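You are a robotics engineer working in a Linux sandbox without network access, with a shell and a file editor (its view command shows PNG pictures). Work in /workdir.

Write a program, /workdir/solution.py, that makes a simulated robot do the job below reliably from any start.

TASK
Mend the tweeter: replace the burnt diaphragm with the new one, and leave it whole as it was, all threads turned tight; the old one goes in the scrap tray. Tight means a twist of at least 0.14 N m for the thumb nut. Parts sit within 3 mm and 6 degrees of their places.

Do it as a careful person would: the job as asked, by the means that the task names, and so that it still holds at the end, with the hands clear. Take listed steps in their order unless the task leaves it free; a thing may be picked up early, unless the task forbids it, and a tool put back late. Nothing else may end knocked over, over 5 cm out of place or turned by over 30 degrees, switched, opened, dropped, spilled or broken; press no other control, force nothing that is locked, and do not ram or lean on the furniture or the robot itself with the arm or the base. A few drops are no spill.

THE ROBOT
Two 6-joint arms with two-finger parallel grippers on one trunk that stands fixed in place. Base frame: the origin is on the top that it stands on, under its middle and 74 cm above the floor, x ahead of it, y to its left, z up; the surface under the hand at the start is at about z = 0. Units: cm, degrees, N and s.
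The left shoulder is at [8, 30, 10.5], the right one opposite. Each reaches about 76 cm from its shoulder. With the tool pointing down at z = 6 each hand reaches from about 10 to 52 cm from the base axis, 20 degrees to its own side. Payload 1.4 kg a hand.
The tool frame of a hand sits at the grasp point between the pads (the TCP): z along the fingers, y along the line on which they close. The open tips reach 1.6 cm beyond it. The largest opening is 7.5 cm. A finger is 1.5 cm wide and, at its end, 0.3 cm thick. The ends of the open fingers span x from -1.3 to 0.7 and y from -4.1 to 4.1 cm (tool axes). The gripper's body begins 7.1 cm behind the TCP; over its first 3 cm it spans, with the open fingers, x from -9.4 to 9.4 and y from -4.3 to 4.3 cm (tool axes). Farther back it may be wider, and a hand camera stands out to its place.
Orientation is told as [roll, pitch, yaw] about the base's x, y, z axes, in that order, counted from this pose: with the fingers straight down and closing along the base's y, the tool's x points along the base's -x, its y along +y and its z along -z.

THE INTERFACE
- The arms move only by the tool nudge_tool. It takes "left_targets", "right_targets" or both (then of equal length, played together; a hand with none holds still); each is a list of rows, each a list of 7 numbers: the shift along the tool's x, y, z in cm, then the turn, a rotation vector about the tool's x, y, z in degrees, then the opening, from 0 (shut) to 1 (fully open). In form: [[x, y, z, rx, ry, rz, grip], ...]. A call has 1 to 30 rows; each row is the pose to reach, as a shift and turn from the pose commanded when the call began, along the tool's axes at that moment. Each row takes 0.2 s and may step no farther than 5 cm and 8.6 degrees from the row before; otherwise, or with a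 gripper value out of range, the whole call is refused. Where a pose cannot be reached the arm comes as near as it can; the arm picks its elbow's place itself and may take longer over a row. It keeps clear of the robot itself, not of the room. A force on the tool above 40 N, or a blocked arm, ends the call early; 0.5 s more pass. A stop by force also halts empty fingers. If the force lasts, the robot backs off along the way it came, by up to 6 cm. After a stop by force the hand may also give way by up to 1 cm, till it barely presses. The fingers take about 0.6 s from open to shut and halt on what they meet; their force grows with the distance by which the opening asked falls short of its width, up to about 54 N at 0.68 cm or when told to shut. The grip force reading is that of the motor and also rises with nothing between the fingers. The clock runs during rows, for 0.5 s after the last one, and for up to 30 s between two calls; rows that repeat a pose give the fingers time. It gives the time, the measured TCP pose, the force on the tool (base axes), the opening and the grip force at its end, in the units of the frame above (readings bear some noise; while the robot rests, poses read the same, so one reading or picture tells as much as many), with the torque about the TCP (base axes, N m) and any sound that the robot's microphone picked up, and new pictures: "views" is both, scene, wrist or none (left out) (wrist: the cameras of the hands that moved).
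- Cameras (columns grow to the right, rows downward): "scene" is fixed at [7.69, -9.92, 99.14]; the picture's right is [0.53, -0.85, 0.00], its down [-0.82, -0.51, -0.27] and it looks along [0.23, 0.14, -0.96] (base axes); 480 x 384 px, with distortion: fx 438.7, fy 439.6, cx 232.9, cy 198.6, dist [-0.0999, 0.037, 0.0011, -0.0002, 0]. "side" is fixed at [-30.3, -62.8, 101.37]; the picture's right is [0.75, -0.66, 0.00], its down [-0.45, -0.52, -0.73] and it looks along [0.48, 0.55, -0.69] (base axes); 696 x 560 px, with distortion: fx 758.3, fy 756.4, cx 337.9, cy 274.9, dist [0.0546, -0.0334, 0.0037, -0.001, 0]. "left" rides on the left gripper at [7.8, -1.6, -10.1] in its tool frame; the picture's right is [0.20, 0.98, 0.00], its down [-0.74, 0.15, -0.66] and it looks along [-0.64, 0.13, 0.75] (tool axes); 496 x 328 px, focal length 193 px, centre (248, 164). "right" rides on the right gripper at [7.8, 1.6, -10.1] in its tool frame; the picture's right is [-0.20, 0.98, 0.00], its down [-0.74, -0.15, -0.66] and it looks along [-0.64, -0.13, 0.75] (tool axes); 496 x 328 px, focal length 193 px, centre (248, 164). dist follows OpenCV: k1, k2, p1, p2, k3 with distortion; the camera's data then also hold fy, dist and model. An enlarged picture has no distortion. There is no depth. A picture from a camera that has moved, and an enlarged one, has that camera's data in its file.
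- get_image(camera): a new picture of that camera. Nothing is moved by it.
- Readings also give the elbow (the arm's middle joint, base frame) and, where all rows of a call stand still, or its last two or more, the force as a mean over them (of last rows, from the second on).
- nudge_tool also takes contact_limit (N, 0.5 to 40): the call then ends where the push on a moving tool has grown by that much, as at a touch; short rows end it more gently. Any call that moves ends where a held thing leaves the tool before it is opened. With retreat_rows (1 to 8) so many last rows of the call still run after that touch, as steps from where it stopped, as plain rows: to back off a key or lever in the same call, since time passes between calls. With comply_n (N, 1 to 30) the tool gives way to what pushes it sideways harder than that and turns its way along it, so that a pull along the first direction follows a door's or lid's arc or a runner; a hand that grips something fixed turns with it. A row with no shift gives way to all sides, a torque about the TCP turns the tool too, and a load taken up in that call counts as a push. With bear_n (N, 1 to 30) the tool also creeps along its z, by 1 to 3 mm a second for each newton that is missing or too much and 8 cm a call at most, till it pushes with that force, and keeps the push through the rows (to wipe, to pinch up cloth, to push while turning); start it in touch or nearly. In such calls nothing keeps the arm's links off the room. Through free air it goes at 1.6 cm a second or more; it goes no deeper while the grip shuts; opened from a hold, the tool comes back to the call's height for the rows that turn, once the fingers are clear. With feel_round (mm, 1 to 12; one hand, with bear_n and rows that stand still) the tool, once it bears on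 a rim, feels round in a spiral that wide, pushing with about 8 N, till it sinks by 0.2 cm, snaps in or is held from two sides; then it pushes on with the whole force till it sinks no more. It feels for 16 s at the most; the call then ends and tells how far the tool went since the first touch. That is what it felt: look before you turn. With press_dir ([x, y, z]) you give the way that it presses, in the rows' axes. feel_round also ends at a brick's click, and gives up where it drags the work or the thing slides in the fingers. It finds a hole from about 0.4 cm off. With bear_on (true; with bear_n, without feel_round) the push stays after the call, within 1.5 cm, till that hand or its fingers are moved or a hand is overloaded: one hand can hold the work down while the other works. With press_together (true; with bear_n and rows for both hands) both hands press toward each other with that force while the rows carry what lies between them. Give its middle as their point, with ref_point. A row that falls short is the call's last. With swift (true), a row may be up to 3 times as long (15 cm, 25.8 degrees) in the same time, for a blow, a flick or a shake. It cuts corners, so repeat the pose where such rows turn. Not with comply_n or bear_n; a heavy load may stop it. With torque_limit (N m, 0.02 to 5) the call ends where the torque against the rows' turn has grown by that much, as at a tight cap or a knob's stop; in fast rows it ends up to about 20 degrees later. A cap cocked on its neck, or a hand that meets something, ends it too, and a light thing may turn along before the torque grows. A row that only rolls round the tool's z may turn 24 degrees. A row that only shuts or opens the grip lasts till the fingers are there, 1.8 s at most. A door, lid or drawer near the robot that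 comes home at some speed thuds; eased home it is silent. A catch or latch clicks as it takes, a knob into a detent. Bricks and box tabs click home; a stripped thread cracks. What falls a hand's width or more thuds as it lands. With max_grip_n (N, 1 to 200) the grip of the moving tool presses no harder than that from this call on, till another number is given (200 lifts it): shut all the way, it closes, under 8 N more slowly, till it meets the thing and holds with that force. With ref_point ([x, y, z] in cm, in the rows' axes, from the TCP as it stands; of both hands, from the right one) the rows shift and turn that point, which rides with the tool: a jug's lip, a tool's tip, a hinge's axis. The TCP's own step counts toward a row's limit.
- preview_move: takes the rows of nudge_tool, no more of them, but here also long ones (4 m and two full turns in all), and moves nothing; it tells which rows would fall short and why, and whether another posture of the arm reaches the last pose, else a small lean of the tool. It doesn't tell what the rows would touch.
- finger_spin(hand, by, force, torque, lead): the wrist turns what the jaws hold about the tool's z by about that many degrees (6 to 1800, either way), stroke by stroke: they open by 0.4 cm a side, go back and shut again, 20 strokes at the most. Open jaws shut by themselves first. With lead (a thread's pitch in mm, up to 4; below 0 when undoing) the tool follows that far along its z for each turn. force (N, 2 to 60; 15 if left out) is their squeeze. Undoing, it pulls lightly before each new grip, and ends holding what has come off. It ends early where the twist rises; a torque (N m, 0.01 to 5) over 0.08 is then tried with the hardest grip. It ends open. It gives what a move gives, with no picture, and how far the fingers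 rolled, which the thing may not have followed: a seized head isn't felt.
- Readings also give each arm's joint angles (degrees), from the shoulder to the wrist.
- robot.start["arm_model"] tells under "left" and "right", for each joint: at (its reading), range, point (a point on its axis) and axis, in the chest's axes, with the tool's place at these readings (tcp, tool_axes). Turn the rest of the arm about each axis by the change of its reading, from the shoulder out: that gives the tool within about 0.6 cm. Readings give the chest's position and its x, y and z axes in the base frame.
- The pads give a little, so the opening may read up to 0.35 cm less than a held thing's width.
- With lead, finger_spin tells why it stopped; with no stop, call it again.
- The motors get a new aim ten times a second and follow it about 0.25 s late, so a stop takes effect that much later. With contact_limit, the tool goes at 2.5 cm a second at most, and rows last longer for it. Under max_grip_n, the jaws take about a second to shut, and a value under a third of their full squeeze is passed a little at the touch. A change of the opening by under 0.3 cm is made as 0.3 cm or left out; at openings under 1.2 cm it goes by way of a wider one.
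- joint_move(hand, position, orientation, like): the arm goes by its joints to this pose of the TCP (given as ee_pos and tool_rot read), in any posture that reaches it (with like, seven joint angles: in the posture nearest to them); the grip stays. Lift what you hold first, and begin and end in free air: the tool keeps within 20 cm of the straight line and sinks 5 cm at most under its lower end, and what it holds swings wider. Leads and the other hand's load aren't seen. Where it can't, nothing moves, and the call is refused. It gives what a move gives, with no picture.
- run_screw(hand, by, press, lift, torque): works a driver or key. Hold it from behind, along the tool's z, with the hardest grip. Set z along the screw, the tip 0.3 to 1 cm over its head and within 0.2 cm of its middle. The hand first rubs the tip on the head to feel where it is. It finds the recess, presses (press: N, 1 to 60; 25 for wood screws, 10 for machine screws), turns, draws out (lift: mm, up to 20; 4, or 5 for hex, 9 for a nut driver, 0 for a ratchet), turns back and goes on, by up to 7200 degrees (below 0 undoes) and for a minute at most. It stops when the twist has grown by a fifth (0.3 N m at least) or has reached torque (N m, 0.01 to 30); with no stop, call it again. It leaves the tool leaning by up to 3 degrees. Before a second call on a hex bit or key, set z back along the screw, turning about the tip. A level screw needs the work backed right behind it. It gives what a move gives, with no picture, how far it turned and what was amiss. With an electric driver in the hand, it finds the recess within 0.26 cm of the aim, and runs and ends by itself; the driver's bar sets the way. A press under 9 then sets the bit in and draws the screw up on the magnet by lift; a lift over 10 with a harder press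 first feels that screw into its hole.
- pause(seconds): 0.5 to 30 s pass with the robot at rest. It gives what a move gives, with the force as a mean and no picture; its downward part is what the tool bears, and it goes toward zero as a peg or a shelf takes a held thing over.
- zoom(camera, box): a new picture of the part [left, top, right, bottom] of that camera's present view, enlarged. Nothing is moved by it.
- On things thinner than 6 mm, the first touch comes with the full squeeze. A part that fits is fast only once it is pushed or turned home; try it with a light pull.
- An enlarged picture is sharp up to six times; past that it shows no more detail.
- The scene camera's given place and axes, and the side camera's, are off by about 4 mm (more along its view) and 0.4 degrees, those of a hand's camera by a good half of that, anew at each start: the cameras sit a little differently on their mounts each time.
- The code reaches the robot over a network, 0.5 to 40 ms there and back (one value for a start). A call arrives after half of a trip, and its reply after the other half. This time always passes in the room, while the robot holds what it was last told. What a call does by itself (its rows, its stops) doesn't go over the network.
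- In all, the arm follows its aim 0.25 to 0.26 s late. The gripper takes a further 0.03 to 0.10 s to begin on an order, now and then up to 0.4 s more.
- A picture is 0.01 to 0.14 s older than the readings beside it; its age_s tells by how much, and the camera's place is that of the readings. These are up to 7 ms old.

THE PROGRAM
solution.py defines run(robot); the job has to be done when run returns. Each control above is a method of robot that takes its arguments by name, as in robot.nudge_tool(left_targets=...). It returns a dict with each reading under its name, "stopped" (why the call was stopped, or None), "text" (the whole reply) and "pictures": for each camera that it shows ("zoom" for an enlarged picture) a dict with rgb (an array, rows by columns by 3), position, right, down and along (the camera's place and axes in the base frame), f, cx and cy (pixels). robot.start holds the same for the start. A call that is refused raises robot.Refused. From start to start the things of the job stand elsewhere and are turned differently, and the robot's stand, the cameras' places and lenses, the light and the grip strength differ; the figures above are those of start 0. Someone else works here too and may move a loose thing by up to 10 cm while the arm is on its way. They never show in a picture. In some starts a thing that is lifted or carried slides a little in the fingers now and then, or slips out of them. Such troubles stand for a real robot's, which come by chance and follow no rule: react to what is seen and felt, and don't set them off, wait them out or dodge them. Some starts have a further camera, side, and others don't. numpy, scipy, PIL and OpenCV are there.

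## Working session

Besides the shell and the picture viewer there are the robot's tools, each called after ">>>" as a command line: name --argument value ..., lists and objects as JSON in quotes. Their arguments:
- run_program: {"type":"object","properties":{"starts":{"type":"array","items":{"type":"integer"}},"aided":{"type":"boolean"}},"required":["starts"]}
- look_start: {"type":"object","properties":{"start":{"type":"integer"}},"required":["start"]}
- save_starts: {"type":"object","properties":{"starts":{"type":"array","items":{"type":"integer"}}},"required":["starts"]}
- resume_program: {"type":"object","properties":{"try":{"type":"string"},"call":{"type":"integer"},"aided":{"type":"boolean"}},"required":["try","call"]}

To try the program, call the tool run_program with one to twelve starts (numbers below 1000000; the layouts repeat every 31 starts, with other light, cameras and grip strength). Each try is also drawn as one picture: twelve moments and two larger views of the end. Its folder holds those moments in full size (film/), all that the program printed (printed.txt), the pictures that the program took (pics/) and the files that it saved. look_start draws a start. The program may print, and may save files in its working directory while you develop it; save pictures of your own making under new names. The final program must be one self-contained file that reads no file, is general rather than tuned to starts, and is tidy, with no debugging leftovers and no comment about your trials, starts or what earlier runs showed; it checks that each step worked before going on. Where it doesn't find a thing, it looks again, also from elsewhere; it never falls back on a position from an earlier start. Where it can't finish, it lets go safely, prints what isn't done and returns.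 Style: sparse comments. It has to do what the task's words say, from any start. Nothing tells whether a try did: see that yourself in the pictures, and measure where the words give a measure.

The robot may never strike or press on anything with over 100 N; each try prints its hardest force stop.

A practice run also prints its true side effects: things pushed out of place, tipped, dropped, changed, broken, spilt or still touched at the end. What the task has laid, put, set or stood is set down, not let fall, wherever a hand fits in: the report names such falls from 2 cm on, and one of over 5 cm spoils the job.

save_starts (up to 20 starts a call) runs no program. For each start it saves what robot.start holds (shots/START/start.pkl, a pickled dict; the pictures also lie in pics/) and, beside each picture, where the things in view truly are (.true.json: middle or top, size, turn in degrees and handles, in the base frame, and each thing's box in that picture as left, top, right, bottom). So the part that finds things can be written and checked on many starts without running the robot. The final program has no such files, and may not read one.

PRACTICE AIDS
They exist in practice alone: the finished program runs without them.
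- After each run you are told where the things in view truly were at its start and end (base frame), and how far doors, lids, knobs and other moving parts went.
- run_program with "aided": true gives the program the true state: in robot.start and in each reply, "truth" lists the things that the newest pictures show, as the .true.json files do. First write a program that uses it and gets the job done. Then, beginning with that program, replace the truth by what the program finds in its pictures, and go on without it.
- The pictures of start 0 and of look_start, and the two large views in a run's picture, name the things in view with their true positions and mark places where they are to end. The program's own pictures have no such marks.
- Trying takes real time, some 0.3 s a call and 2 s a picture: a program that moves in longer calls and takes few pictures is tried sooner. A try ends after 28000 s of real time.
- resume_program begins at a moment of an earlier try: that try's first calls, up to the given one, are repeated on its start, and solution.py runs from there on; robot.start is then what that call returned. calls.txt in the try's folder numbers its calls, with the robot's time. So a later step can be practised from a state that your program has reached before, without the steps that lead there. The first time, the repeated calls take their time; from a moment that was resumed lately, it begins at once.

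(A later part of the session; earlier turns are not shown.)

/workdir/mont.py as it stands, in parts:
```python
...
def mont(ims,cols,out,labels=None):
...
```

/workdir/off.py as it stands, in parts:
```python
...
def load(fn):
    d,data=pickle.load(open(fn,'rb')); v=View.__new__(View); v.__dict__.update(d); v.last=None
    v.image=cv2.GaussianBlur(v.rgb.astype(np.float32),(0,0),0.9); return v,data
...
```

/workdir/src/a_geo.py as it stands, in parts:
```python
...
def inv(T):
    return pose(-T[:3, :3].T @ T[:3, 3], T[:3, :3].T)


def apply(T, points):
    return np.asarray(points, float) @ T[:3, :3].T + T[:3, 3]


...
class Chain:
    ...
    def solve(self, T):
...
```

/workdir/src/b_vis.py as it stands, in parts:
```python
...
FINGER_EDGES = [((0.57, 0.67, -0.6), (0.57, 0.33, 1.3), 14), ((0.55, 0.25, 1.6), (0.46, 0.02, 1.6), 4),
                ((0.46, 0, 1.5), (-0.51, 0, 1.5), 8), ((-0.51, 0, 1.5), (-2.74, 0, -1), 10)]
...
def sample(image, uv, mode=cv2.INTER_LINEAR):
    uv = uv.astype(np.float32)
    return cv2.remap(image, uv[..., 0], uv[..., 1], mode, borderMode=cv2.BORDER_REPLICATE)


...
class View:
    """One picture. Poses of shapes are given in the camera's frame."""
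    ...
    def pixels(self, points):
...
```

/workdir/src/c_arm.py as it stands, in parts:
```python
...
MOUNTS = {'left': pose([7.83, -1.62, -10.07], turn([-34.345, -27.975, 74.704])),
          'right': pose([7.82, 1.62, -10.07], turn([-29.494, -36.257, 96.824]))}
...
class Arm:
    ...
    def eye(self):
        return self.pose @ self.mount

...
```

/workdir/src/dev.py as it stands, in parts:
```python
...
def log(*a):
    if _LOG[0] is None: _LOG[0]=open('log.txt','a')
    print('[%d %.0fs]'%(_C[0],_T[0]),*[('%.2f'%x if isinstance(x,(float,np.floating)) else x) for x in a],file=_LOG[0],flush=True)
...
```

```bash
cd /workdir; cp solution.py sol_021.py; python3 summ.py 021; echo; grep -n -B14 -A22 'TROUBLE' runs/021_start41/log.txt | grep -v '    \. ' | cut -c1-220 | head -40
```

```text
35 sight 0.70 exam 0.84 inh 0.76(0) str 15,11,10, enter 5 felt 0 seated 5 88RSS 8rrrrrRSS 8rRSS [16, 2, 4, 18, 21, 4] F 15 sits [0.06 0.07 0.57] reach 0 push 0 0
41 sight 0.78 exam 0.53 inh 0.73(0) str 12,10,10, enter 5 felt 0 seated 5 8rrRSS 8rRSS 8rRSS [6, 2, 5, 2, 3, 1] F 16 sits [0.1  0.07 0.59] reach 0 push 0 1
46 sight 0.73 exam 0.78 inh 0.77(0) str 15,10,13, enter 5 felt 0 seated 5 8rrrrrrRSS 8rRSS 8rrRSS [10, 9, 16, 3, 9, 18] F 16 sits [0.07 0.13 0.6 ] reach 2 push 0 1
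47 sight 0.73 exam 0.81 inh 0.65(0) str 10,10,10, enter 5 felt 0 seated 5 8rRSS 8rRSS 8rRSS [24, 17, 2, 24, 18, 2] F 17 sits [0.1  0.07 0.58] reach 0 push 0 0
51 sight 0.74 exam 0.82 inh 0.69(0) str 14,10,10, enter 5 felt 0 seated 5 8rrrrrRSS 8rRSS 8rrRSS [9, 2, 4, 2, 3, 1] F 16 sits [0.05 0.1  0.56] reach 0 push 0 0
55 sight 0.75 exam 0.07 inh 0.65(0) str 15,10,11, enter 5 felt 0 seated 5 8rrrrrrrRSS 8rRSS 8rrRSS [7, 3, 6, 6, 3, 2] F 18 sits [0.07 0.1  0.57] reach 0 push 0 1
58 sight 0.70 exam 0.84 inh 0.73(0) str 10,10,10, enter 5 felt 0 seated 5 8rRSS 8rRSS 8rRSS [4, 17, 19, 3, 19, 21] F 16 sits [0.07 0.04 0.56] reach 0 push 0 0
61 sight 0.74 exam 0.03 inh 0.63(0) str 16,10,10, enter 5 felt 0 seated 5 8rrrrrrrRSS 8rRSS 8rRSS [4, 17, 8, 5, 18, 1] F 15 sits [0.1  0.1  0.59] reach 0 push 0 7

518-[394 653s] R exam thumb nut 2 1.00 [ 0.16 -0.16 -0.03 -0.18  0.08 -0.01] s107_ex
520-[396 655s] R exam thumb nut 2 0.87 [-0.09  0.05 -0.04  1.93 -1.46  0.07] s108_ex
524-[400 658s] R exam thumb nut 2 0.88 [-0.07  0.07 -0.01  2.72 -1.11  0.19] s109_ex
525-[400 658s] R took thumb nut 2 [ 0.1  -0.02  0.03  0.05  0.    0.15]
528-[403 661s] R inhand thumb nut 2 0.84 [ 0.05 -0.02  0.01 -0.25  0.42 -0.  ] s110_held
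529-[403 661s] travel right 12 [34.01 -3.36 15.95] 15.95
532:[405 664s] R TROUBLE the thumb nut 2 slipped out of the fingers
536-[408 668s] R checkpoint s 408
537-[408 668s] travel right 25 [ 22.   -57.72  15.  ] 15.00
539-[411 673s] R patches 1 [(0.22, array([ 24.75, -12.75,   1.94])), (0.21, array([ 31.  , -25.25,   1.94])), (0.21, array([ 44.25, -12.75,   1.94])), (0.21, array([ 30.25, -18.25,   1.94])), (0.18, array([ 30.5 , -22.  
540-[411 673s] R patches 1 [(0.29, array([ 25.  , -12.75,   1.94])), (0.28, array([25.75, -4.5 ,  1.94])), (0.22, array([ 30.5 , -20.25,   1.94])), (0.22, array([ 44.25, -12.  ,   1.94])), (0.21, array([ 30.25, -17.25,  
541-[413 673s] R patches 1 [(0.28, array([26.75, -4.5 ,  1.94])), (0.08, array([ 43.25, -25.5 ,   1.94]))] s113_survey
542-[413 673s] R patches 1 [(0.28, array([26.75, -4.5 ,  1.94])), (0.08, array([ 43.25, -25.5 ,   1.94])), (0.29, array([26.75, -4.5 ,  1.94]))] s114_survey
543-[413 673s] travel right 24 [ 23.91 -13.74  10.31] 14.96
545-[415 679s] R find thumb nut 2 1.00 [ 26.24 -12.71   1.85] 84.86 s115_find
546-[416 679s] R exam thumb nut 2 0.53 [-0.17 -0.11  0.31  0.34  6.69  4.38] s116_ex
547-[416 679s] travel right 11 [25.28 -4.39 10.31] 10.57
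549-[418 682s] R find thumb nut 2 1.00 [26.61 -4.27  2.13] 1.74 s117_find
550-[419 682s] R exam thumb nut 2 0.91 [-0.02  0.01  0.03  0.21  0.21 -0.02] s118_ex
552-[420 683s] R checkpoint s 420
553-[420 683s] R plan thumb nut 2 right 10 15.00
```

```bash
cd /workdir && grep -v '    \. ' runs/021_start61/log.txt | cut -c1-170 | head -60
```

```text
[2 0s] tips left [-0.07  0.04 -0.24] 0.89
[4 0s] tips right [ 0.07 -0.09  0.05] 0.44
[4 0s] travel left 17 [22.  57.7 15. ] 15.00
[5 4s] travel right 17 [ 22.   -57.72  15.  ] 15.00
[7 8s] R patches 0 [(0.34, array([36.,  7.,  9.])), (0.19, array([52.25, -8.5 ,  9.  ])), (0.13, array([55.5,  6. ,  9. ]))] s001_survey
[8 8s] R patches 0 [(0.36, array([36.5,  7.5,  9. ])), (0.14, array([52.75, -6.25,  9.  ]))] s002_survey
[9 8s] R tweeter 0.95 [36.17  7.59  0.15] 0.02 s003_tweeter
[10 8s] R board 13.33 1101.56 s004_board
[11 8s] R board 13.33 1453.19 s005_board
[11 8s] travel right 36 [34.35  5.32 16.99] 17.12
[15 17s] tips right [ 0.08 -0.09  0.04] 0.44
[15 17s] travel right 9 [36.25  4.   16.7 ] 16.92
[18 20s] tips right [ 0.08 -0.08  0.04] 0.44
[18 20s] travel right 14 [32.65  6.89 16.7 ] 16.70
[21 23s] tips right [ 0.08 -0.08  0.04] 0.44
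[21 23s] R TROUBLE the right hand does not see the tweeter
[21 23s] travel right 36 [ 22.   -57.72  15.  ] 16.82
[24 31s] R patches 0 [(0.34, array([36.,  7.,  9.]))] s006_survey
[25 31s] R patches 0 [(0.36, array([36.5,  7.5,  9. ]))] s007_survey
[26 31s] R tweeter 0.95 [36.17  7.59  0.14] 0.01 s008_tweeter
[27 31s] R board 13.33 1095.44 s009_board
[28 31s] R board 13.33 1452.38 s010_board
[28 31s] travel right 36 [34.35  5.32 16.99] 17.19
[32 41s] tips right [ 0.06 -0.03 -0.01] 0.56
[32 41s] travel right 9 [36.25  4.   16.7 ] 17.05
[35 43s] tips right [ 0.08 -0.08  0.04] 0.44
[35 43s] travel right 14 [32.65  6.89 16.7 ] 16.70
[38 46s] tips right [ 0.08 -0.08  0.04] 0.42
[38 46s] R TROUBLE the right hand does not see the tweeter
[38 46s] travel right 36 [ 22.   -57.72  15.  ] 16.89
[41 54s] R patches 0 [(0.34, array([36.,  7.,  9.]))] s011_survey
[42 54s] R patches 0 [(0.36, array([36.5,  7.5,  9. ]))] s012_survey
[43 54s] R tweeter 0.95 [36.17  7.59  0.15] 0.02 s013_tweeter
[44 54s] R board 13.33 1101.56 s014_board
[45 54s] R board 13.33 1453.81 s015_board
[45 54s] travel right 36 [34.35  5.32 16.99] 17.13
[49 64s] tips right [ 0.06 -0.03 -0.01] 0.53
[49 64s] travel right 9 [36.25  4.   16.7 ] 17.06
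[52 66s] tips right [ 0.08 -0.08  0.04] 0.44
[52 66s] travel right 14 [32.65  6.89 16.7 ] 16.70
[55 70s] tips right [ 0.08 -0.07  0.03] 0.42
[55 70s] R TROUBLE the right hand does not see the tweeter
[55 70s] travel right 36 [ 22.   -57.72  15.  ] 17.02
[58 78s] R patches 0 [(0.34, array([36.,  7.,  9.]))] s016_survey
[59 78s] R patches 0 [(0.36, array([36.5,  7.5,  9. ]))] s017_survey
[60 78s] R tweeter 0.95 [36.17  7.59  0.15] 0.01 s018_tweeter
[61 78s] R board 13.33 1093.25 s019_board
[62 78s] R board 13.33 1452.75 s020_board
[62 78s] travel right 36 [34.35  5.32 16.99] 17.14
[66 87s] tips right [ 0.07 -0.08  0.04] 0.50
[66 87s] travel right 9 [36.25  4.   16.7 ] 17.32
[69 90s] tips right [ 0.08 -0.08  0.04] 0.42
[69 90s] travel right 14 [32.65  6.89 16.7 ] 16.85
[72 93s] tips right [ 0.08 -0.08  0.03] 0.44
[72 93s] R TROUBLE the right hand does not see the tweeter
[72 93s] travel right 36 [ 22.   -57.72  15.  ] 16.71
[75 101s] R patches 0 [(0.34, array([36.,  7.,  9.]))] s021_survey
[76 101s] R patches 0 [(0.36, array([36.5,  7.5,  9. ]))] s022_survey
[77 101s] R tweeter 0.95 [36.17  7.59  0.15] 0.01 s023_tweeter
[78 101s] R board 13.33 1100.75 s024_board
```

```bash
cd /workdir && cat mont.py; ls runs/021_start41 | head -5; python3 mont.py v/a.jpg 3 runs/021_start41/s111_survey.jpg runs/021_start41/s112_survey.jpg runs/021_start41/s114_survey.jpg runs/021_start41/s115_find.jpg runs/021_start41/s116_ex.jpg runs/021_start41/s117_find.jpg; grep 'R spot' runs/021_start41/log.txt; ls runs/021_start61/pics | head; grep tips runs/021_start61/log.txt | tail -3
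```

```text
import cv2,numpy as np,sys
def mont(ims,cols,out,labels=None):
    h=max(i.shape[0] for i in ims); w=max(i.shape[1] for i in ims)
    rows=(len(ims)+cols-1)//cols
    M=np.zeros((rows*h,cols*w,3),np.uint8)
    for k,i in enumerate(ims):
        i=i.copy()
        if labels is not None: cv2.putText(i,str(labels[k]),(4,16),0,0.55,(0,255,255),2)
        M[k//cols*h:k//cols*h+i.shape[0],k%cols*w:k%cols*w+i.shape[1]]=i
    cv2.imwrite(out,M)
if __name__=='__main__':
    out=sys.argv[1];cols=int(sys.argv[2]);fs=sys.argv[3:]
    mont([cv2.imread(f) for f in fs],cols,out,[f.split('/')[-1] for f in fs])
bare.png
calls.txt
cp_s_127.pkl
cp_s_184.pkl
cp_s_207.pkl
[71 145s] R spot thumb nut 3 [-10.38  -5.63   1.1 ] 0.00 5.85 4
[117 246s] R spot thumb nut 2 [-10.38   3.12   1.1 ] 0.00 5.88 6
[174 364s] R spot thumb nut 1 [ 3.37 10.62  1.1 ] 0.00 5.51 16
[196 396s] R spot back cover [  2.12 -25.63   1.2 ] 0.00 6.86 4
000_left.json
000_left.png
000_right.json
000_right.png
000_scene.json
000_scene.png
000_side.json
000_side.png
001_zoom.json
001_zoom.png
[103 136s] tips right [ 0.08 -0.08  0.04] 0.47
[106 139s] tips right [ 0.08 -0.08  0.03] 0.42
[117 157s] tips right [ 0.07 -0.07  0.03] 0.61
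```

View /workdir/v/a.jpg

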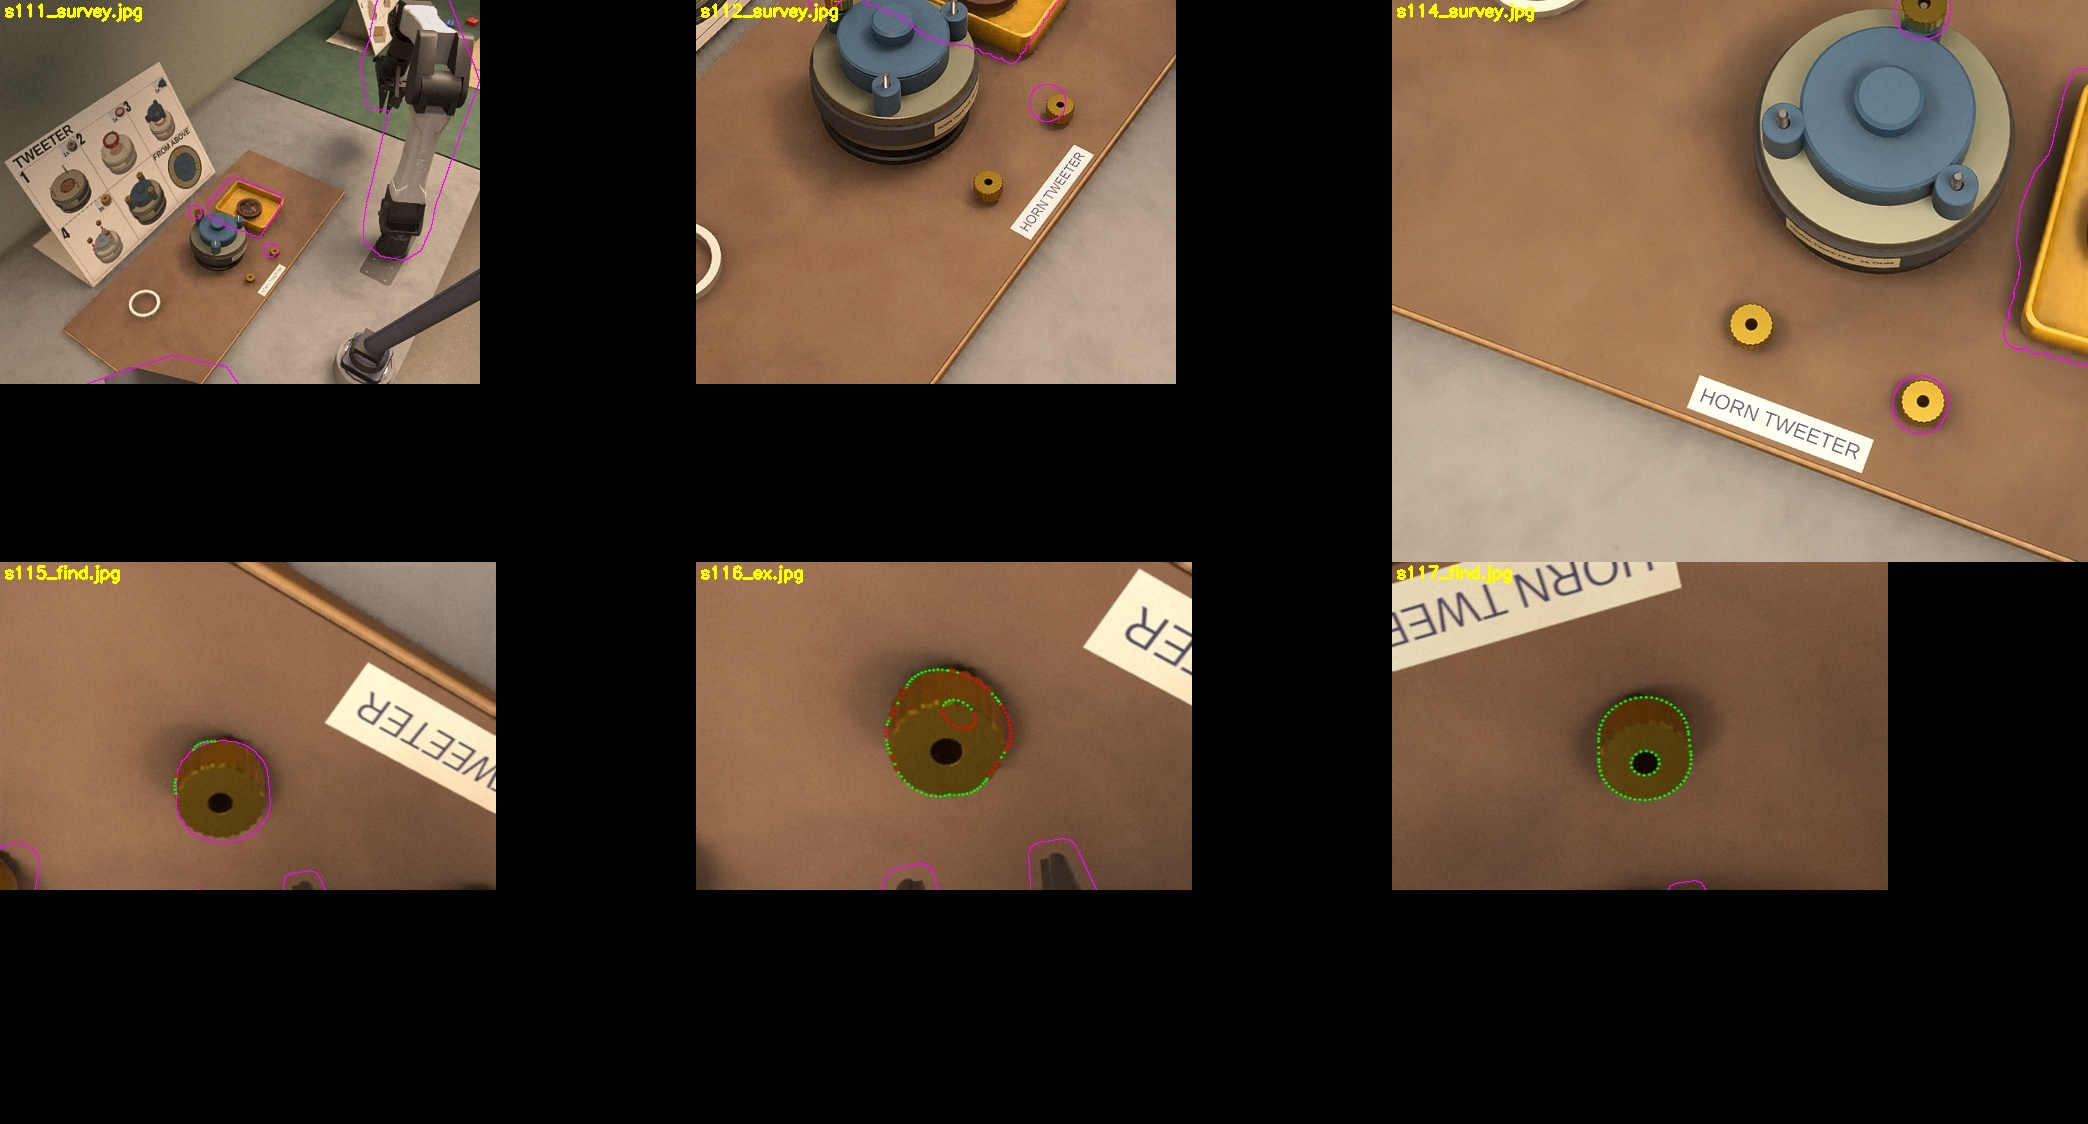

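```bash
cd /workdir && python3 - <<'E'
import cv2,numpy as np
from mont import mont
d='runs/021_start61/pics/'
import os
print(sorted(os.listdir(d))[8:40])
ims=[cv2.imread(d+f) for f in sorted(os.listdir(d)) if f.endswith('zoom.png')][:4]
ims2=[cv2.imread(d+f) for f in sorted(os.listdir(d)) if f.endswith('zoom.png')][5:7]
mont([np.uint8(255*(i/255)**.6) for i in ims+ims2],2,'v/a.jpg')
E
grep -h tips runs/02[01]_*/log.txt | awk '{print $NF}' | sort | tr '\n' ' '
```

```text
['001_zoom.json', '001_zoom.png', '002_zoom.json', '002_zoom.png', '003_zoom.json', '003_zoom.png', '004_zoom.json', '004_zoom.png', '008_scene.json', '008_scene.png', '009_side.json', '009_side.png', '010_zoom.json', '010_zoom.png', '011_scene.json', '011_scene.png', '012_side.json', '012_side.png', '016_zoom.json', '016_zoom.png', '017_zoom.json', '017_zoom.png', '019_zoom.json', '019_zoom.png', '020_zoom.json', '020_zoom.png', '023_zoom.json', '023_zoom.png', '024_zoom.json', '024_zoom.png', '028_scene.json', '028_scene.png']
0.36 0.42 0.42 0.42 0.42 0.42 0.44 0.44 0.44 0.44 0.44 0.44 0.44 0.44 0.47 0.47 0.50 0.53 0.56 0.56 0.56 0.61 0.67 0.72 0.72 0.75 0.75 0.78 0.78 0.78 0.78 0.78 0.81 0.81 0.83 0.83 0.83 0.83 0.89 0.89 0.89 0.89 0.89 0.89 0.89 0.92 0.92 0.92 0.92 0.92 0.92 0.92 0.92 
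```

View /workdir/v/a.jpg

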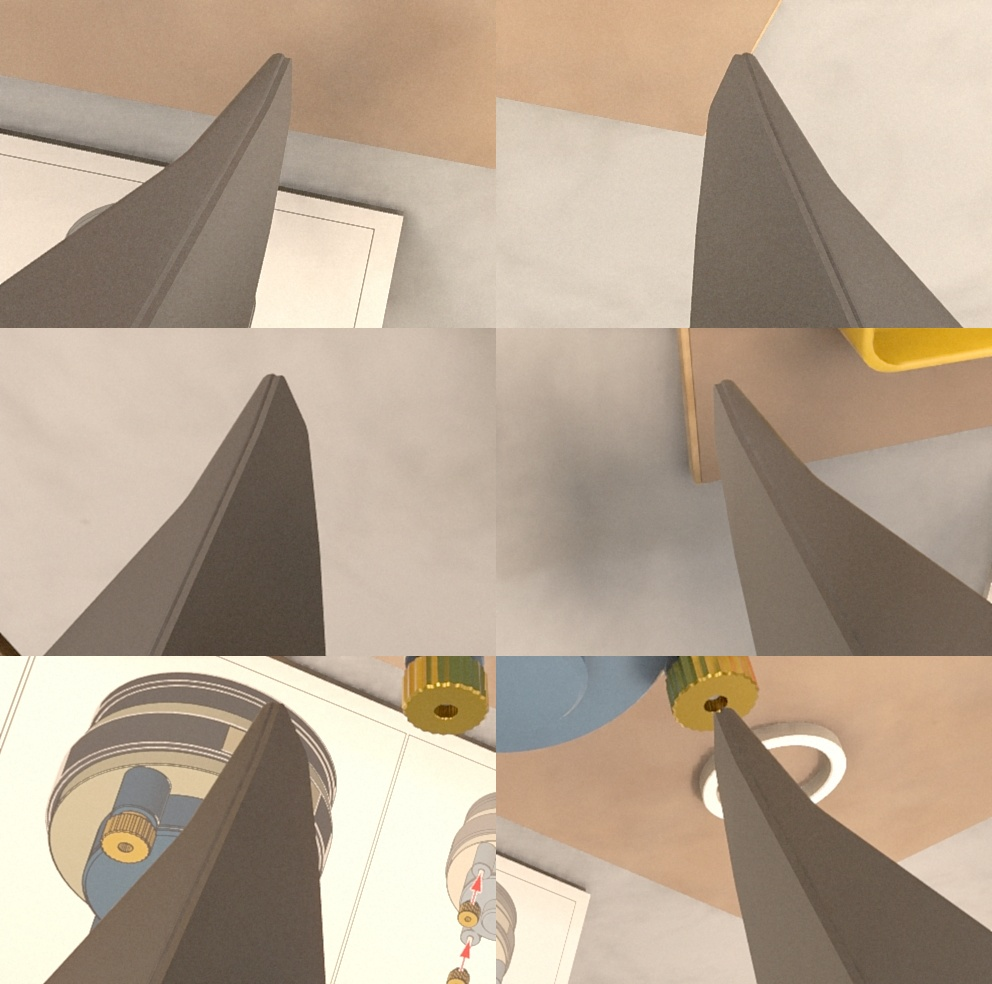

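```bash
cd /workdir && cat off.py; cat runs/021_start61/pics/003_zoom.json; head -8 runs/021_start61/calls.txt; sed -n 1,8p runs/021_start61/log.txt | cut -c1-250
```

```text
import glob,sys
exec(''.join(open('src/'+f+'.py').read() for f in 'a_geo dev b_vis c_arm d_move e_parts f_bench g_hands h_job'.split()))
def load(fn):
    d,data=pickle.load(open(fn,'rb')); v=View.__new__(View); v.__dict__.update(d); v.last=None
    v.image=cv2.GaussianBlur(v.rgb.astype(np.float32),(0,0),0.9); return v,data
def draw(v):
    im=v.rgb[:,:,::-1].copy(); im[(cv2.morphologyEx(v.hidden,cv2.MORPH_GRADIENT,np.ones((2,2)))>0)]=(255,0,255)
    L=v.last
    if L:
        for p,g in zip(L['uv'],L['good']): cv2.circle(im,tuple(int(x) for x in np.clip(p,-1e4,1e4)*16),14,(0,255,0) if g else (0,0,255),-1,cv2.LINE_AA,4)
    return im
def sheet(ims,cols=3,fn='v/m.png',scale=1):
    h,w=ims[0].shape[:2]; ims=[cv2.resize(i,(int(w*scale),int(h*scale)),interpolation=cv2.INTER_AREA) for i in ims]
    while len(ims)%cols: ims.append(ims[0]*0)
    cv2.imwrite(fn,np.vstack([np.hstack(ims[i:i+cols]) for i in range(0,len(ims),cols)]))
{"position": [32.11, -28.12, 23.16], "right": [0.2049, 0.9788, 0.0031], "down": [0.7356, -0.1559, 0.6593], "along": [0.6458, -0.1327, -0.7519], "f": 944.1, "cx": 529.5, "cy": 146.9, "age_s": 0.02}1 0.1 s zoom
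2 0.2 s zoom
3 0.2 s zoom
4 0.3 s zoom
5 4.1 s nudge_tool
6 7.8 s nudge_tool
7 7.9 s get_image
8 8.0 s get_image
[2 0s] tips left [-0.07  0.04 -0.24] 0.89
[4 0s] tips right [ 0.07 -0.09  0.05] 0.44
[4 0s] travel left 17 [22.  57.7 15. ] 15.00
[5 4s]     . nudge_ l 16>[ 17.51  28.02  -1.81  -7.72 -14.02 -59.57   1.  ]  p [22.05 57.84 15.  ] [  0.4 -14.7  60.1] F [0.7, 0.6, -0.7] Tz 0.00 gap 7.50 0.00 q 67.50 0.20  left_mean force: [0.34, 0.61, -0.39] | right_mean force: [0.42, -0.23, 0.2]
[5 4s] travel right 17 [ 22.   -57.72  15.  ] 15.00
[6 8s]     . nudge_ r 16>[ 17.91 -28.03  -2.05   8.12 -13.53  59.51   1.  ]  p [ 21.91 -57.78  14.85] [  0.  -14.7 -59.9] F [0.7, -2.2, 0.3] Tz -0.04 gap 7.50 0.00 q 67.20 -0.30  left_mean force: [0.5, -0.02, -0.54] | right_mean force: [1.69, -2.18, 
[7 8s] R patches 0 [(0.34, array([36.,  7.,  9.])), (0.19, array([52.25, -8.5 ,  9.  ])), (0.13, array([55.5,  6. ,  9. ]))] s001_survey
[8 8s] R patches 0 [(0.36, array([36.5,  7.5,  9. ])), (0.14, array([52.75, -6.25,  9.  ]))] s002_survey
```

```bash
cd /workdir && cat > t.py <<'E'
from off import *
import json,os
def pic(fn):
    d=json.load(open(fn[:-4]+'.json')); d['rgb']=cv2.imread(fn)[:,:,::-1].copy(); return View(d)
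def tips(side,views,gap=7.5,extra=None):
    to_camera = inv(MOUNTS[side])
    points = np.vstack([np.linspace(a, b, n + 2)[1:-1] for a, b, n in FINGER_EDGES]) + [0, gap / 2, 0]
    along = np.vstack([np.tile(np.subtract(b, a), (n, 1)) for a, b, n in FINGER_EDGES])
    fingers, shifts = [], []
    for sign,view in zip((-1, 1),views):
        X = apply(to_camera, points * [1, sign, 1])
        uv = view.pixels(X)
        N = view.pixels(X + 0.001 * (along * [1, sign, 1]) @ to_camera[:3, :3].T) - uv
        N = sign * N[:, ::-1] * [-1, 1] / np.linalg.norm(N, axis=1, keepdims=True)
        bright = np.log(view.image.max(2) + 10)
        slope = np.dstack([cv2.Sobel(bright, cv2.CV_32F, 1, 0), cv2.Sobel(bright, cv2.CV_32F, 0, 1)]) / 8
        grid = np.mgrid[-70:71:2, -70:71:2].reshape(2, -1).T
        rise = (sample(cv2.GaussianBlur(slope, (0, 0), 2), uv[:, None] + grid) * N[:, None]).sum(2)
        score = np.clip(rise, -0.03, 0.03).sum(0)
        shifts.append((score.max(), grid[score.argmax()] * X[:, 2].mean() / view.f[0]))
        fingers.append((view, X, N, slope))
    shift = np.r_[max(shifts, key=lambda s: s[0])[1], 0]
    for reach in (20, 14, 9, 5, 3, 3,6):
        steps = np.arange(-reach, reach + 0.1, 0.25)
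        rows, misses, found = [], [], []
        for view, X, N, slope in fingers:
            X = X + shift
            rise = (sample(slope, view.pixels(X)[:, None] + steps[:, None] * N[:, None]) * N[:, None]).sum(2)
            rows.append(np.c_[N, -(N * X[:, :2]).sum(1) / X[:, 2]] * view.f[0] / X[:, 2:])
            misses.append(steps[rise.argmax(1)])
            found.append(rise.max(1) > 0.015)
        J, miss, found = np.vstack(rows), np.concatenate(misses), np.concatenate(found)
        if reach==6: break
        step = np.zeros(3)
        for _ in range(5):
            weight = found / (max(0.7, reach / 4) ** 2 + (miss - J @ step) ** 2)
            step = np.linalg.solve(J.T @ (weight[:, None] * J) + np.eye(3), J.T @ (weight * miss))
        shift += step
    return shift,miss,found,fingers
if __name__=='__main__':
  np.set_printoptions(precision=1,linewidth=250,suppress=True)
  for d in sorted(glob.glob('runs/02[01]_*')):
    for side,ks in (('left',(1,2)),('right',(3,4))):
        views=[pic(f'{d}/pics/00{k}_zoom.png') for k in ks]
        s,m,f,_=tips(side,views)
        m=np.where(f,m,np.nan).reshape(2,-1)
        g=lambda r:np.array([np.nanmedian(r[a:b]) for a,b in ((0,7),(7,14),(14,18),(18,26),(26,31),(31,36))])
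        print(d[-7:],side[0],np.round(s*10,1),g(m[0]),g(m[1]),f.reshape(2,-1).mean(1))
E
python3 t.py 2>/dev/null
```

```text
_start0 l [ 1.2 -1.  -1. ] [-0.5 -0.5  0.  -0.4 -0.5 -2. ] [ 0.2  0.2  0.2  0.2  0.2 -2. ] [1. 1.]
_start0 r [ 0.3 -0.9  2.3] [ 0.2  0.2  0.8  0.5  0.  -2. ] [-1.  -0.8 -0.4 -0.5 -0.2 -1.5] [1. 1.]
start10 l [-1.2 -0.5  1.2] [-0.2  0.2 -1.6  2.2 -1.  -2.8] [ 0.2  0.  -0.1  0.5  0.  -1.2] [1. 1.]
start10 r [-1.  -0.7 -1.4] [ 0.2  0.2  0.6  0.5  0.2 -1.2] [-1.2 -1.  -0.4 -0.6 -0.2 -1.2] [1. 1.]
start13 l [-0.7  0.4 -1.1] [-0.8 -0.8 -1.  -0.8 -0.1 -1. ] [ 0.5  0.2  0.5  1.   0.  -1.2] [1. 1.]
start13 r [-1.8  2.3  0.5] [ 0.5  0.   0.   0.2  0.2 -1.8] [-0.2 -0.2 -0.1 -0.4  0.  -2. ] [1. 1.]
start19 l [ 2.  -1.5 -5.3] [-0.8 -0.5 -0.5 -0.6 -0.2 -1.5] [ 0.2  0.5  0.5  0.5  0.2 -1.2] [1. 1.]
start19 r [0.4 0.3 2.7] [ 0.  -0.2 -0.6  0.   0.  -1.2] [ 0.   0.   1.5  0.2  0.  -2.8] [1.  0.9]
start21 l [ 1.1  0.6 -2.2] [-0.2  0.   0.1 -0.2  4.  -2.2] [ 0.   0.  -0.1  0.2  0.5 -0.8] [0.9 1. ]
start21 r [-0.6 -0.9  2.8] [ 0.2  0.2  1.   1.   0.  -2. ] [-0.8 -0.5 -1.5 -1.  -0.2 -1.8] [1. 1.]
start26 l [ 1.1 -0.4  7.4] [ 1.  -0.2  0.6 -0.1 -0.1 -2. ] [ 0.   0.  -0.2  0.   0.5 -1.2] [0.9 1. ]
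start26 r [1.6 1.8 0.8] [ 0.   0.  -0.6  0.4  0.  -1.2] [-0.2  0.   0.8  0.  -0.2 -1.5] [1. 1.]
_start3 l [-2.1 -1.2  4.5] [ 0.2  0.   1.4 -0.1  0.  -2.5] [-0.2  0.   0.   0.  -0.2 -1.2] [0.9 1. ]
_start3 r [-1.1  2.  -0.6] [ 0.   0.2  0.4  0.2  0.2 -1.8] [-0.5 -0.2 -0.1 -0.5 -0.2 -2.4] [1.  0.9]
_start9 l [-1.4  1.1 -1.6] [-0.2  0.   0.9 -0.2 -0.2 -3. ] [ 0.   0.  -0.2  0.   0.5 -1. ] [0.9 1. ]
_start9 r [2.1 2.3 2.6] [ 0.2  0.   0.4  0.5  0.  -2. ] [-2.2 -1.5 -0.4 -0.5 -0.4 -1. ] [1.  0.9]
start35 l [-2.4 -0.5 -3.9] [-0.2  0.   1.5 -0.2  0.  -2.5] [ 0.   0.  -0.4  0.   0.2 -1.5] [1. 1.]
start35 r [ 1.  -2.9 -2.3] [ 0.2  0.  -0.2  0.   0.2 -1.2] [-0.2 -0.2  0.6 -0.2 -0.4 -1.2] [1.  0.9]
start41 l [-0.1  0.2  2.5] [ 0.   0.   1.   0.4  0.  -1.8] [-0.2  0.  -0.5  0.  -0.2 -0.5] [1. 1.]
start41 r [ 1.5 -1.2 -0.1] [ 0.   0.   0.4  0.2 -0.2 -1.5] [-0.5 -0.2  0.5 -0.5 -0.2 -0.8] [1. 1.]
start46 l [-3.4 -1.6  0.1] [ 0.   0.   1.1  0.2  0.  -2. ] [ 0.   0.  -0.8  0.   0.5 -1.2] [1. 1.]
start46 r [ 2.3  0.9 -1. ] [-0.2  0.  -0.5 -0.2  0.  -0.5] [ 0.5  0.   2.9  1.   0.2 -2. ] [1. 1.]
start47 l [-0.6  1.3 -0.3] [-0.2 -0.2  0.1 -0.2  0.  -1.8] [ 0.   0.2  0.1  0.5  0.  -1.5] [1. 1.]
start47 r [ 0.6 -1.2 -1. ] [ 0.2  0.  -0.4  0.   0.2 -1.2] [-0.2 -0.2  1.  -0.2  2.6  1.2] [1.  0.8]
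start51 l [1.7 0.8 0.1] [ 0.2  0.   1.2  0.1  0.  -2.8] [-0.2  0.  -0.2  0.   0.  -1.2] [1. 1.]
start51 r [-0.8 -1.3  0.9] [ 0.2  0.2  0.   0.5  0.  -1.2] [-0.2  0.  -0.8  0.   2.  -2.2] [1. 1.]
start55 l [ 2.5 -0.4  1.6] [-0.2 -0.5  0.4 -0.4 -0.6 -2. ] [ 0.   0.2 -0.2  0.   0.5 -1.5] [0.9 1. ]
start55 r [-1.7  0.1  2.7] [-0.2  0.2 -0.1 -0.1  0.2 -0.8] [ 0.   0.   1.   3.8 -0.2 -2.2] [1. 1.]
start58 l [-1.2  0.3  2.7] [-0.2 -0.2  0.9 -0.1 -0.2 -1.8] [-0.2  0.   0.   0.2  0.  -1.2] [1. 1.]
start58 r [ 0.5 -0.8 -1.3] [ 0.2  0.2  0.6  0.5  0.  -1.5] [-1.  -0.5 -0.4 -0.8 -0.5 -0.5] [1.  0.9]
start61 l [-0.7  0.4 -2.4] [ 0.  -0.2  0.2 -0.1 -0.2 -1.8] [ 0.   0.2 -0.1  0.2  0.2 -1. ] [1. 1.]
start61 r [ 0.7 -0.9  0.5] [ 0.2  0.   0.4  0.5 -0.2 -2.5] [-2.8 -2.2 -2.9 -0.9  0.2 -1. ] [1. 1.]
```

```bash
cd /workdir && cat ed.py; grep -B16 -A16 'TROUBLE' runs/021_start46/log.txt | cut -c1-260 | sed 's/left_mean.*//' | head -34; echo; for s in 55 61; do grep -v '    \. ' runs/021_start$s/log.txt | grep -B4 -A10 'TROUBLE.*not where' | cut -c1-150; echo; done
```

```text
def sub(fn, a, b, n=1):
    fn='/workdir/src/'+fn+'.py'
    s=open(fn).read(); assert s.count(a)>=1, (fn,a[:60]); assert n==0 or s.count(a)==n,(fn,a[:60],s.count(a)); open(fn,'w').write(s.replace(a,b))
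def cut(fn, a, b, new):
    fn='/workdir/src/'+fn+'.py'
    s=open(fn).read(); i=s.index(a); j=s.index(b,i) if b else len(s); open(fn,'w').write(s[:i]+new+s[j:])
[111 223s]     . nudge_ l 13>[  -0.57    0.75    0.73  -32.24    0.87 -153.47    0.43] {'swift': True} p [33.69  4.86 11.03] [  -1.3  -15.9 -127.7] F [-3.5, 4.0, -2.3] Tz 0.07 gap 3.20 0.00 q 78.60 -86.20  
[112 224s]     . nudge_ l 1>[ 0.12 -0.03 -0.1   1.78  2.47 -0.28  0.43] {'contact_limit': 18} p [33.71  4.96 11.12] [  -2.8  -13.7 -127.9] F [3.6, -2.4, 0.9] Tz 0.00 gap 3.20 0.00 q 80.90 -85.90  
[113 228s]     . nudge_ l 13>[ -0.47   0.96  -0.57  28.01   1.82 154.29   0.  ] {'swift': True, 'max_grip_n': 30} p [34.28  4.26 11.32] [ 3.2 -8.6 73.8] F [-5.2, 4.3, -11.0] Tz -0.08 gap 1.80 27.50 q 86.40 113.60  
[113 228s] R stroke thumb nut 3 8 0.07 1.80
[114 231s]     . nudge_ l 13>[  -0.58    0.76    0.71  -29.85   -0.16 -153.95    0.43] {'swift': True} p [33.75  5.07 11.07] [  -1.5  -14.8 -127.8] F [-4.0, 2.3, -1.8] Tz 0.06 gap 3.20 0.10 q 79.00 -86.10  
[115 232s]     . nudge_ l 1>[-0.07  0.04 -0.04  1.59  1.36 -0.31  0.43] {'contact_limit': 18} p [33.67  4.93 11.14] [  -3.1  -13.3 -127.7] F [-3.3, 4.0, -0.9] Tz -0.03 gap 3.20 0.00 q 81.40 -85.60  
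[116 235s]     . nudge_ l 13>[ -0.47   0.96  -0.58  26.96   2.6  154.46   0.  ] {'swift': True, 'max_grip_n': 30} p [34.28  4.27 11.42] [ 2.5 -8.2 74.2] F [-3.3, 3.5, -10.2] Tz -0.03 gap 1.91 27.10 q 85.50 113.80  
[116 235s] R stroke thumb nut 3 9 0.13 1.91
[117 239s]     . nudge_ l 13>[  -0.59    0.76    0.7   -28.71   -2.08 -154.15    0.43] {'swift': True} p [33.74  4.88 11.24] [  -2.4  -14.5 -127.7] F [-4.5, 3.5, -1.7] Tz 0.02 gap 3.20 0.00 q 80.70 -86.00  
[118 242s]     . nudge_ l 13>[ -0.48   0.97  -0.56  30.18   0.69 153.88   0.  ] {'swift': True, 'max_grip_n': 30} p [34.3   4.29 11.72] [ 3.1 -9.4 74. ] F [-4.0, 3.9, -3.7] Tz -0.02 gap 1.80 27.20 q 87.80 114.10  
[118 242s] R stroke thumb nut 3 10 0.39 1.80
[119 243s]     . nudge_ l 1>[-0.1   0.03 -0.59  0.    0.    0.    0.  ]  p [34.39  4.23 11.92] [ 2.9 -9.1 74.1] F [-0.9, -1.0, -0.4] Tz -0.01 gap 1.80 27.00 q 88.10 114.10  left hand out of reach, approached as far as the arm can: row 1 (row 1: joint 4 at its 
[120 246s]     . nudge_ l 13>[  -0.49    0.73    1.31  -31.14   -1.01 -153.69    0.43] {'swift': True} p [33.8   5.02 10.82] [  -2.4  -15.  -127.5] F [-3.7, 1.7, -1.4] Tz 0.06 gap 3.20 0.10 q 79.50 -86.20  
[121 247s]     . nudge_ l 1>[-0.15 -0.05 -0.39  0.76  1.52 -0.03  0.43] {'contact_limit': 18} p [33.69  4.94 11.24] [  -2.7  -14.1 -128.1] F [-1.4, 2.1, -1.1] Tz 0.00 gap 3.20 0.10 q 81.10 -86.20  
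[122 251s]     . nudge_ l 13>[ -0.47   0.96  -0.57  29.07   1.57 154.09   0.  ] {'swift': True, 'max_grip_n': 30} p [35.73  4.12 11.33] [ -1.1 -12.   19. ] F [0.5, -0.4, -0.9] Tz 0.02 gap 0.00 44.50 q 72.50 58.00 stopped in row 10 (left hand): the held thing l
[123 252s]     . nudge_ l 2>[0.   0.   0.   0.   0.   0.   0.43]  p [35.49  4.14 11.28] [ -1.  -11.4  19. ] F [1.5, -1.1, 1.0] Tz 0.00 gap 3.20 0.10 q 72.80 58.10  
[123 252s] R TROUBLE the fingers missed the thumb nut 3
[124 254s]     . nudge_ l 4>[-0.49 -0.04 -2.45  0.    0.    0.    0.43]  p [35.48  4.18 13.84] [ -1.  -11.4  19. ] F [-1.7, 3.2, -1.1] Tz 0.01 gap 3.20 0.10 q 79.00 58.10  
[125 254s]     . pause r  {'seconds': 0.5} p [ 22.6  -58.24  15.17] [ -0.4 -17.5 -58.9] F [-0.1, 0.2, -0.4] Tz -0.03 gap 7.49 0.10 q 64.80 -0.40  
[125 254s] R checkpoint s 125
[125 254s] travel left 33 [33.97  7.08 17.44] 17.44
[126 261s]     . nudge_ l 28>[-0.45  4.19 -3.36 36.34 -0.8  98.17  0.43]  p [33.79  8.04 17.1 ] [ -9.3 -23.5 -82.2] F [-0.6, -0.2, -0.6] Tz 0.03 gap 3.20 0.10 q 80.80 -50.00  
[127 262s]     . nudge_ l 4>[-0.29  0.15 -0.2   1.11 -2.    7.28  0.43]  p [33.96  7.87 17.39] [ -6.7 -26.4 -90.1] F [2.3, -1.4, 0.6] Tz 0.01 gap 3.20 0.00 q 80.70 -57.60  
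[128 262s] R find thumb nut 3 0.99 [33.43  3.69 10.36] 0.65 s029_find
[129 262s] R exam thumb nut 3 0.99 [-0.01  0.01  0.01  0.01 -0.25 -0.02] s030_ex
[130 264s]     . pause r  {'seconds': 0.5} p [ 22.6  -58.24  15.17] [ -0.4 -17.5 -58.9] F [-0.3, -0.8, 0.2] Tz -0.04 gap 7.49 0.10 q 64.80 -0.40  
[130 264s] R checkpoint s 130
[130 264s] R sweep thumb nut 3 10 -91.00 112.00
[131 264s]     . nudge_ l 2>[0.   0.   0.   0.   0.   0.   0.43]  p [33.95  7.88 17.39] [ -6.7 -26.4 -90.1] F [0.7, -0.6, 0.5] Tz 0.02 gap 3.20 0.10 q 80.70 -57.60  
[131 264s] travel left 26 [33.32  3.31 13.93] 17.42
[132 270s]     . nudge_ l 25>[  -1.75    0.95    4.81  -48.09   -6.16 -159.9     0.43]  p [34.33  4.11 13.92] [-0.3 -5.9 74.5] F [-1.8, 1.3, -0.7] Tz -0.04 gap 3.20 0.00 q 86.60 113.50  
[133 270s] R sight left 0.95 [ 0.04 -0.03 -0.01 -0.1   0.08 -0.16] s031_tw
[134 271s]     . nudge_ l 1>[ 0.06  0.06  1.4  -2.48 -1.97 -0.3   0.43] {'contact_limit': 18} p [34.16  4.2  12.47] [ 2.2 -7.9 74.9] F [3.1, -2.0, 1.4] Tz 0.01 gap 3.20 0.10 q 87.50 114.60  

[286 490s] R checkpoint s 286
[286 490s] R plan back cover left 10 0.00
[287 494s] travel left 12 [27.02 17.39  9.69] 13.35
[289 496s] R exam back cover 0.07 [ 3.21  1.69  0.09  0.82  1.36 -0.06] s072_ex
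[289 496s] R TROUBLE the back cover is not where it was
[291 499s] R checkpoint s 291
[291 499s] travel left 5 [25.95 18.03 11.73] 12.03
[293 500s] R find back cover 0.14 [30.42 19.71  4.97] 28.78 s073_find
[293 500s] travel left 20 [22.   57.71 15.  ] 15.00
[296 505s] R patches 0 [(0.08, array([15.75, 31.25,  3.36])), (0.07, array([33.5 ,  4.  ,  3.36])), (0.07, array([49.25, -2.  ,  3.36])), (0.06, array
[296 505s] R patches 0 [(0.08, array([40.5 ,  9.75,  3.36])), (0.08, array([15.5 , 22.  ,  3.36])), (0.07, array([32.5 ,  4.75,  3.36])), (0.06, array
[298 505s] R patches 0 [(0.09, array([32.75, 42.  ,  3.36])), (0.08, array([20.75,  7.25,  3.36])), (0.07, array([39.5 , 42.25,  3.36])), (0.07, array
[298 505s] R patches 0 [(0.09, array([18.  , 27.  ,  3.36])), (0.09, array([34.25,  7.25,  3.36])), (0.07, array([18.25, 21.  ,  3.36])), (0.05, array
[298 505s] travel left 21 [28.15 26.85 11.73] 14.77
[300 510s] R find back cover 0.98 [29.07 26.36  3.09] 0.07 s078_find

[335 589s] R plan new diaphragm left 10 0.00
[335 589s] travel right 24 [ 22.   -57.72  15.  ] 15.00
[337 598s] travel left 19 [26.92 20.72  7.99] 15.06
[339 602s] R exam new diaphragm 0.03 [ 1.83  1.77  0.06  0.12 -0.41 -0.01] s084_ex
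[339 602s] R TROUBLE the new diaphragm is not where it was
[341 604s] R checkpoint s 341
[341 604s] travel left 11 [25.9  19.85 10.85] 10.85
[343 607s] R find new diaphragm 1.00 [29.38 25.27  3.12] 1.48 s085_find
[344 607s] R exam new diaphragm 1.00 [ 0.31  0.33 -0.51  0.88  1.82 -0.  ] s086_ex
[345 608s] R checkpoint s 345
[345 608s] R plan new diaphragm left 10 0.00
[346 611s] travel left 10 [29.43 25.64  8.15] 10.89
[348 614s] R exam new diaphragm 1.00 [ 0.01 -0.   -0.07  0.37  1.    0.  ] s087_ex
[350 615s] R exam new diaphragm 1.00 [ 0.02 -0.08 -0.03  0.5   0.71  0.  ] s088_ex
[353 617s] R exam new diaphragm 0.99 [ 0.04  0.02 -0.07  0.44  0.3  -0.02] s089_ex
```

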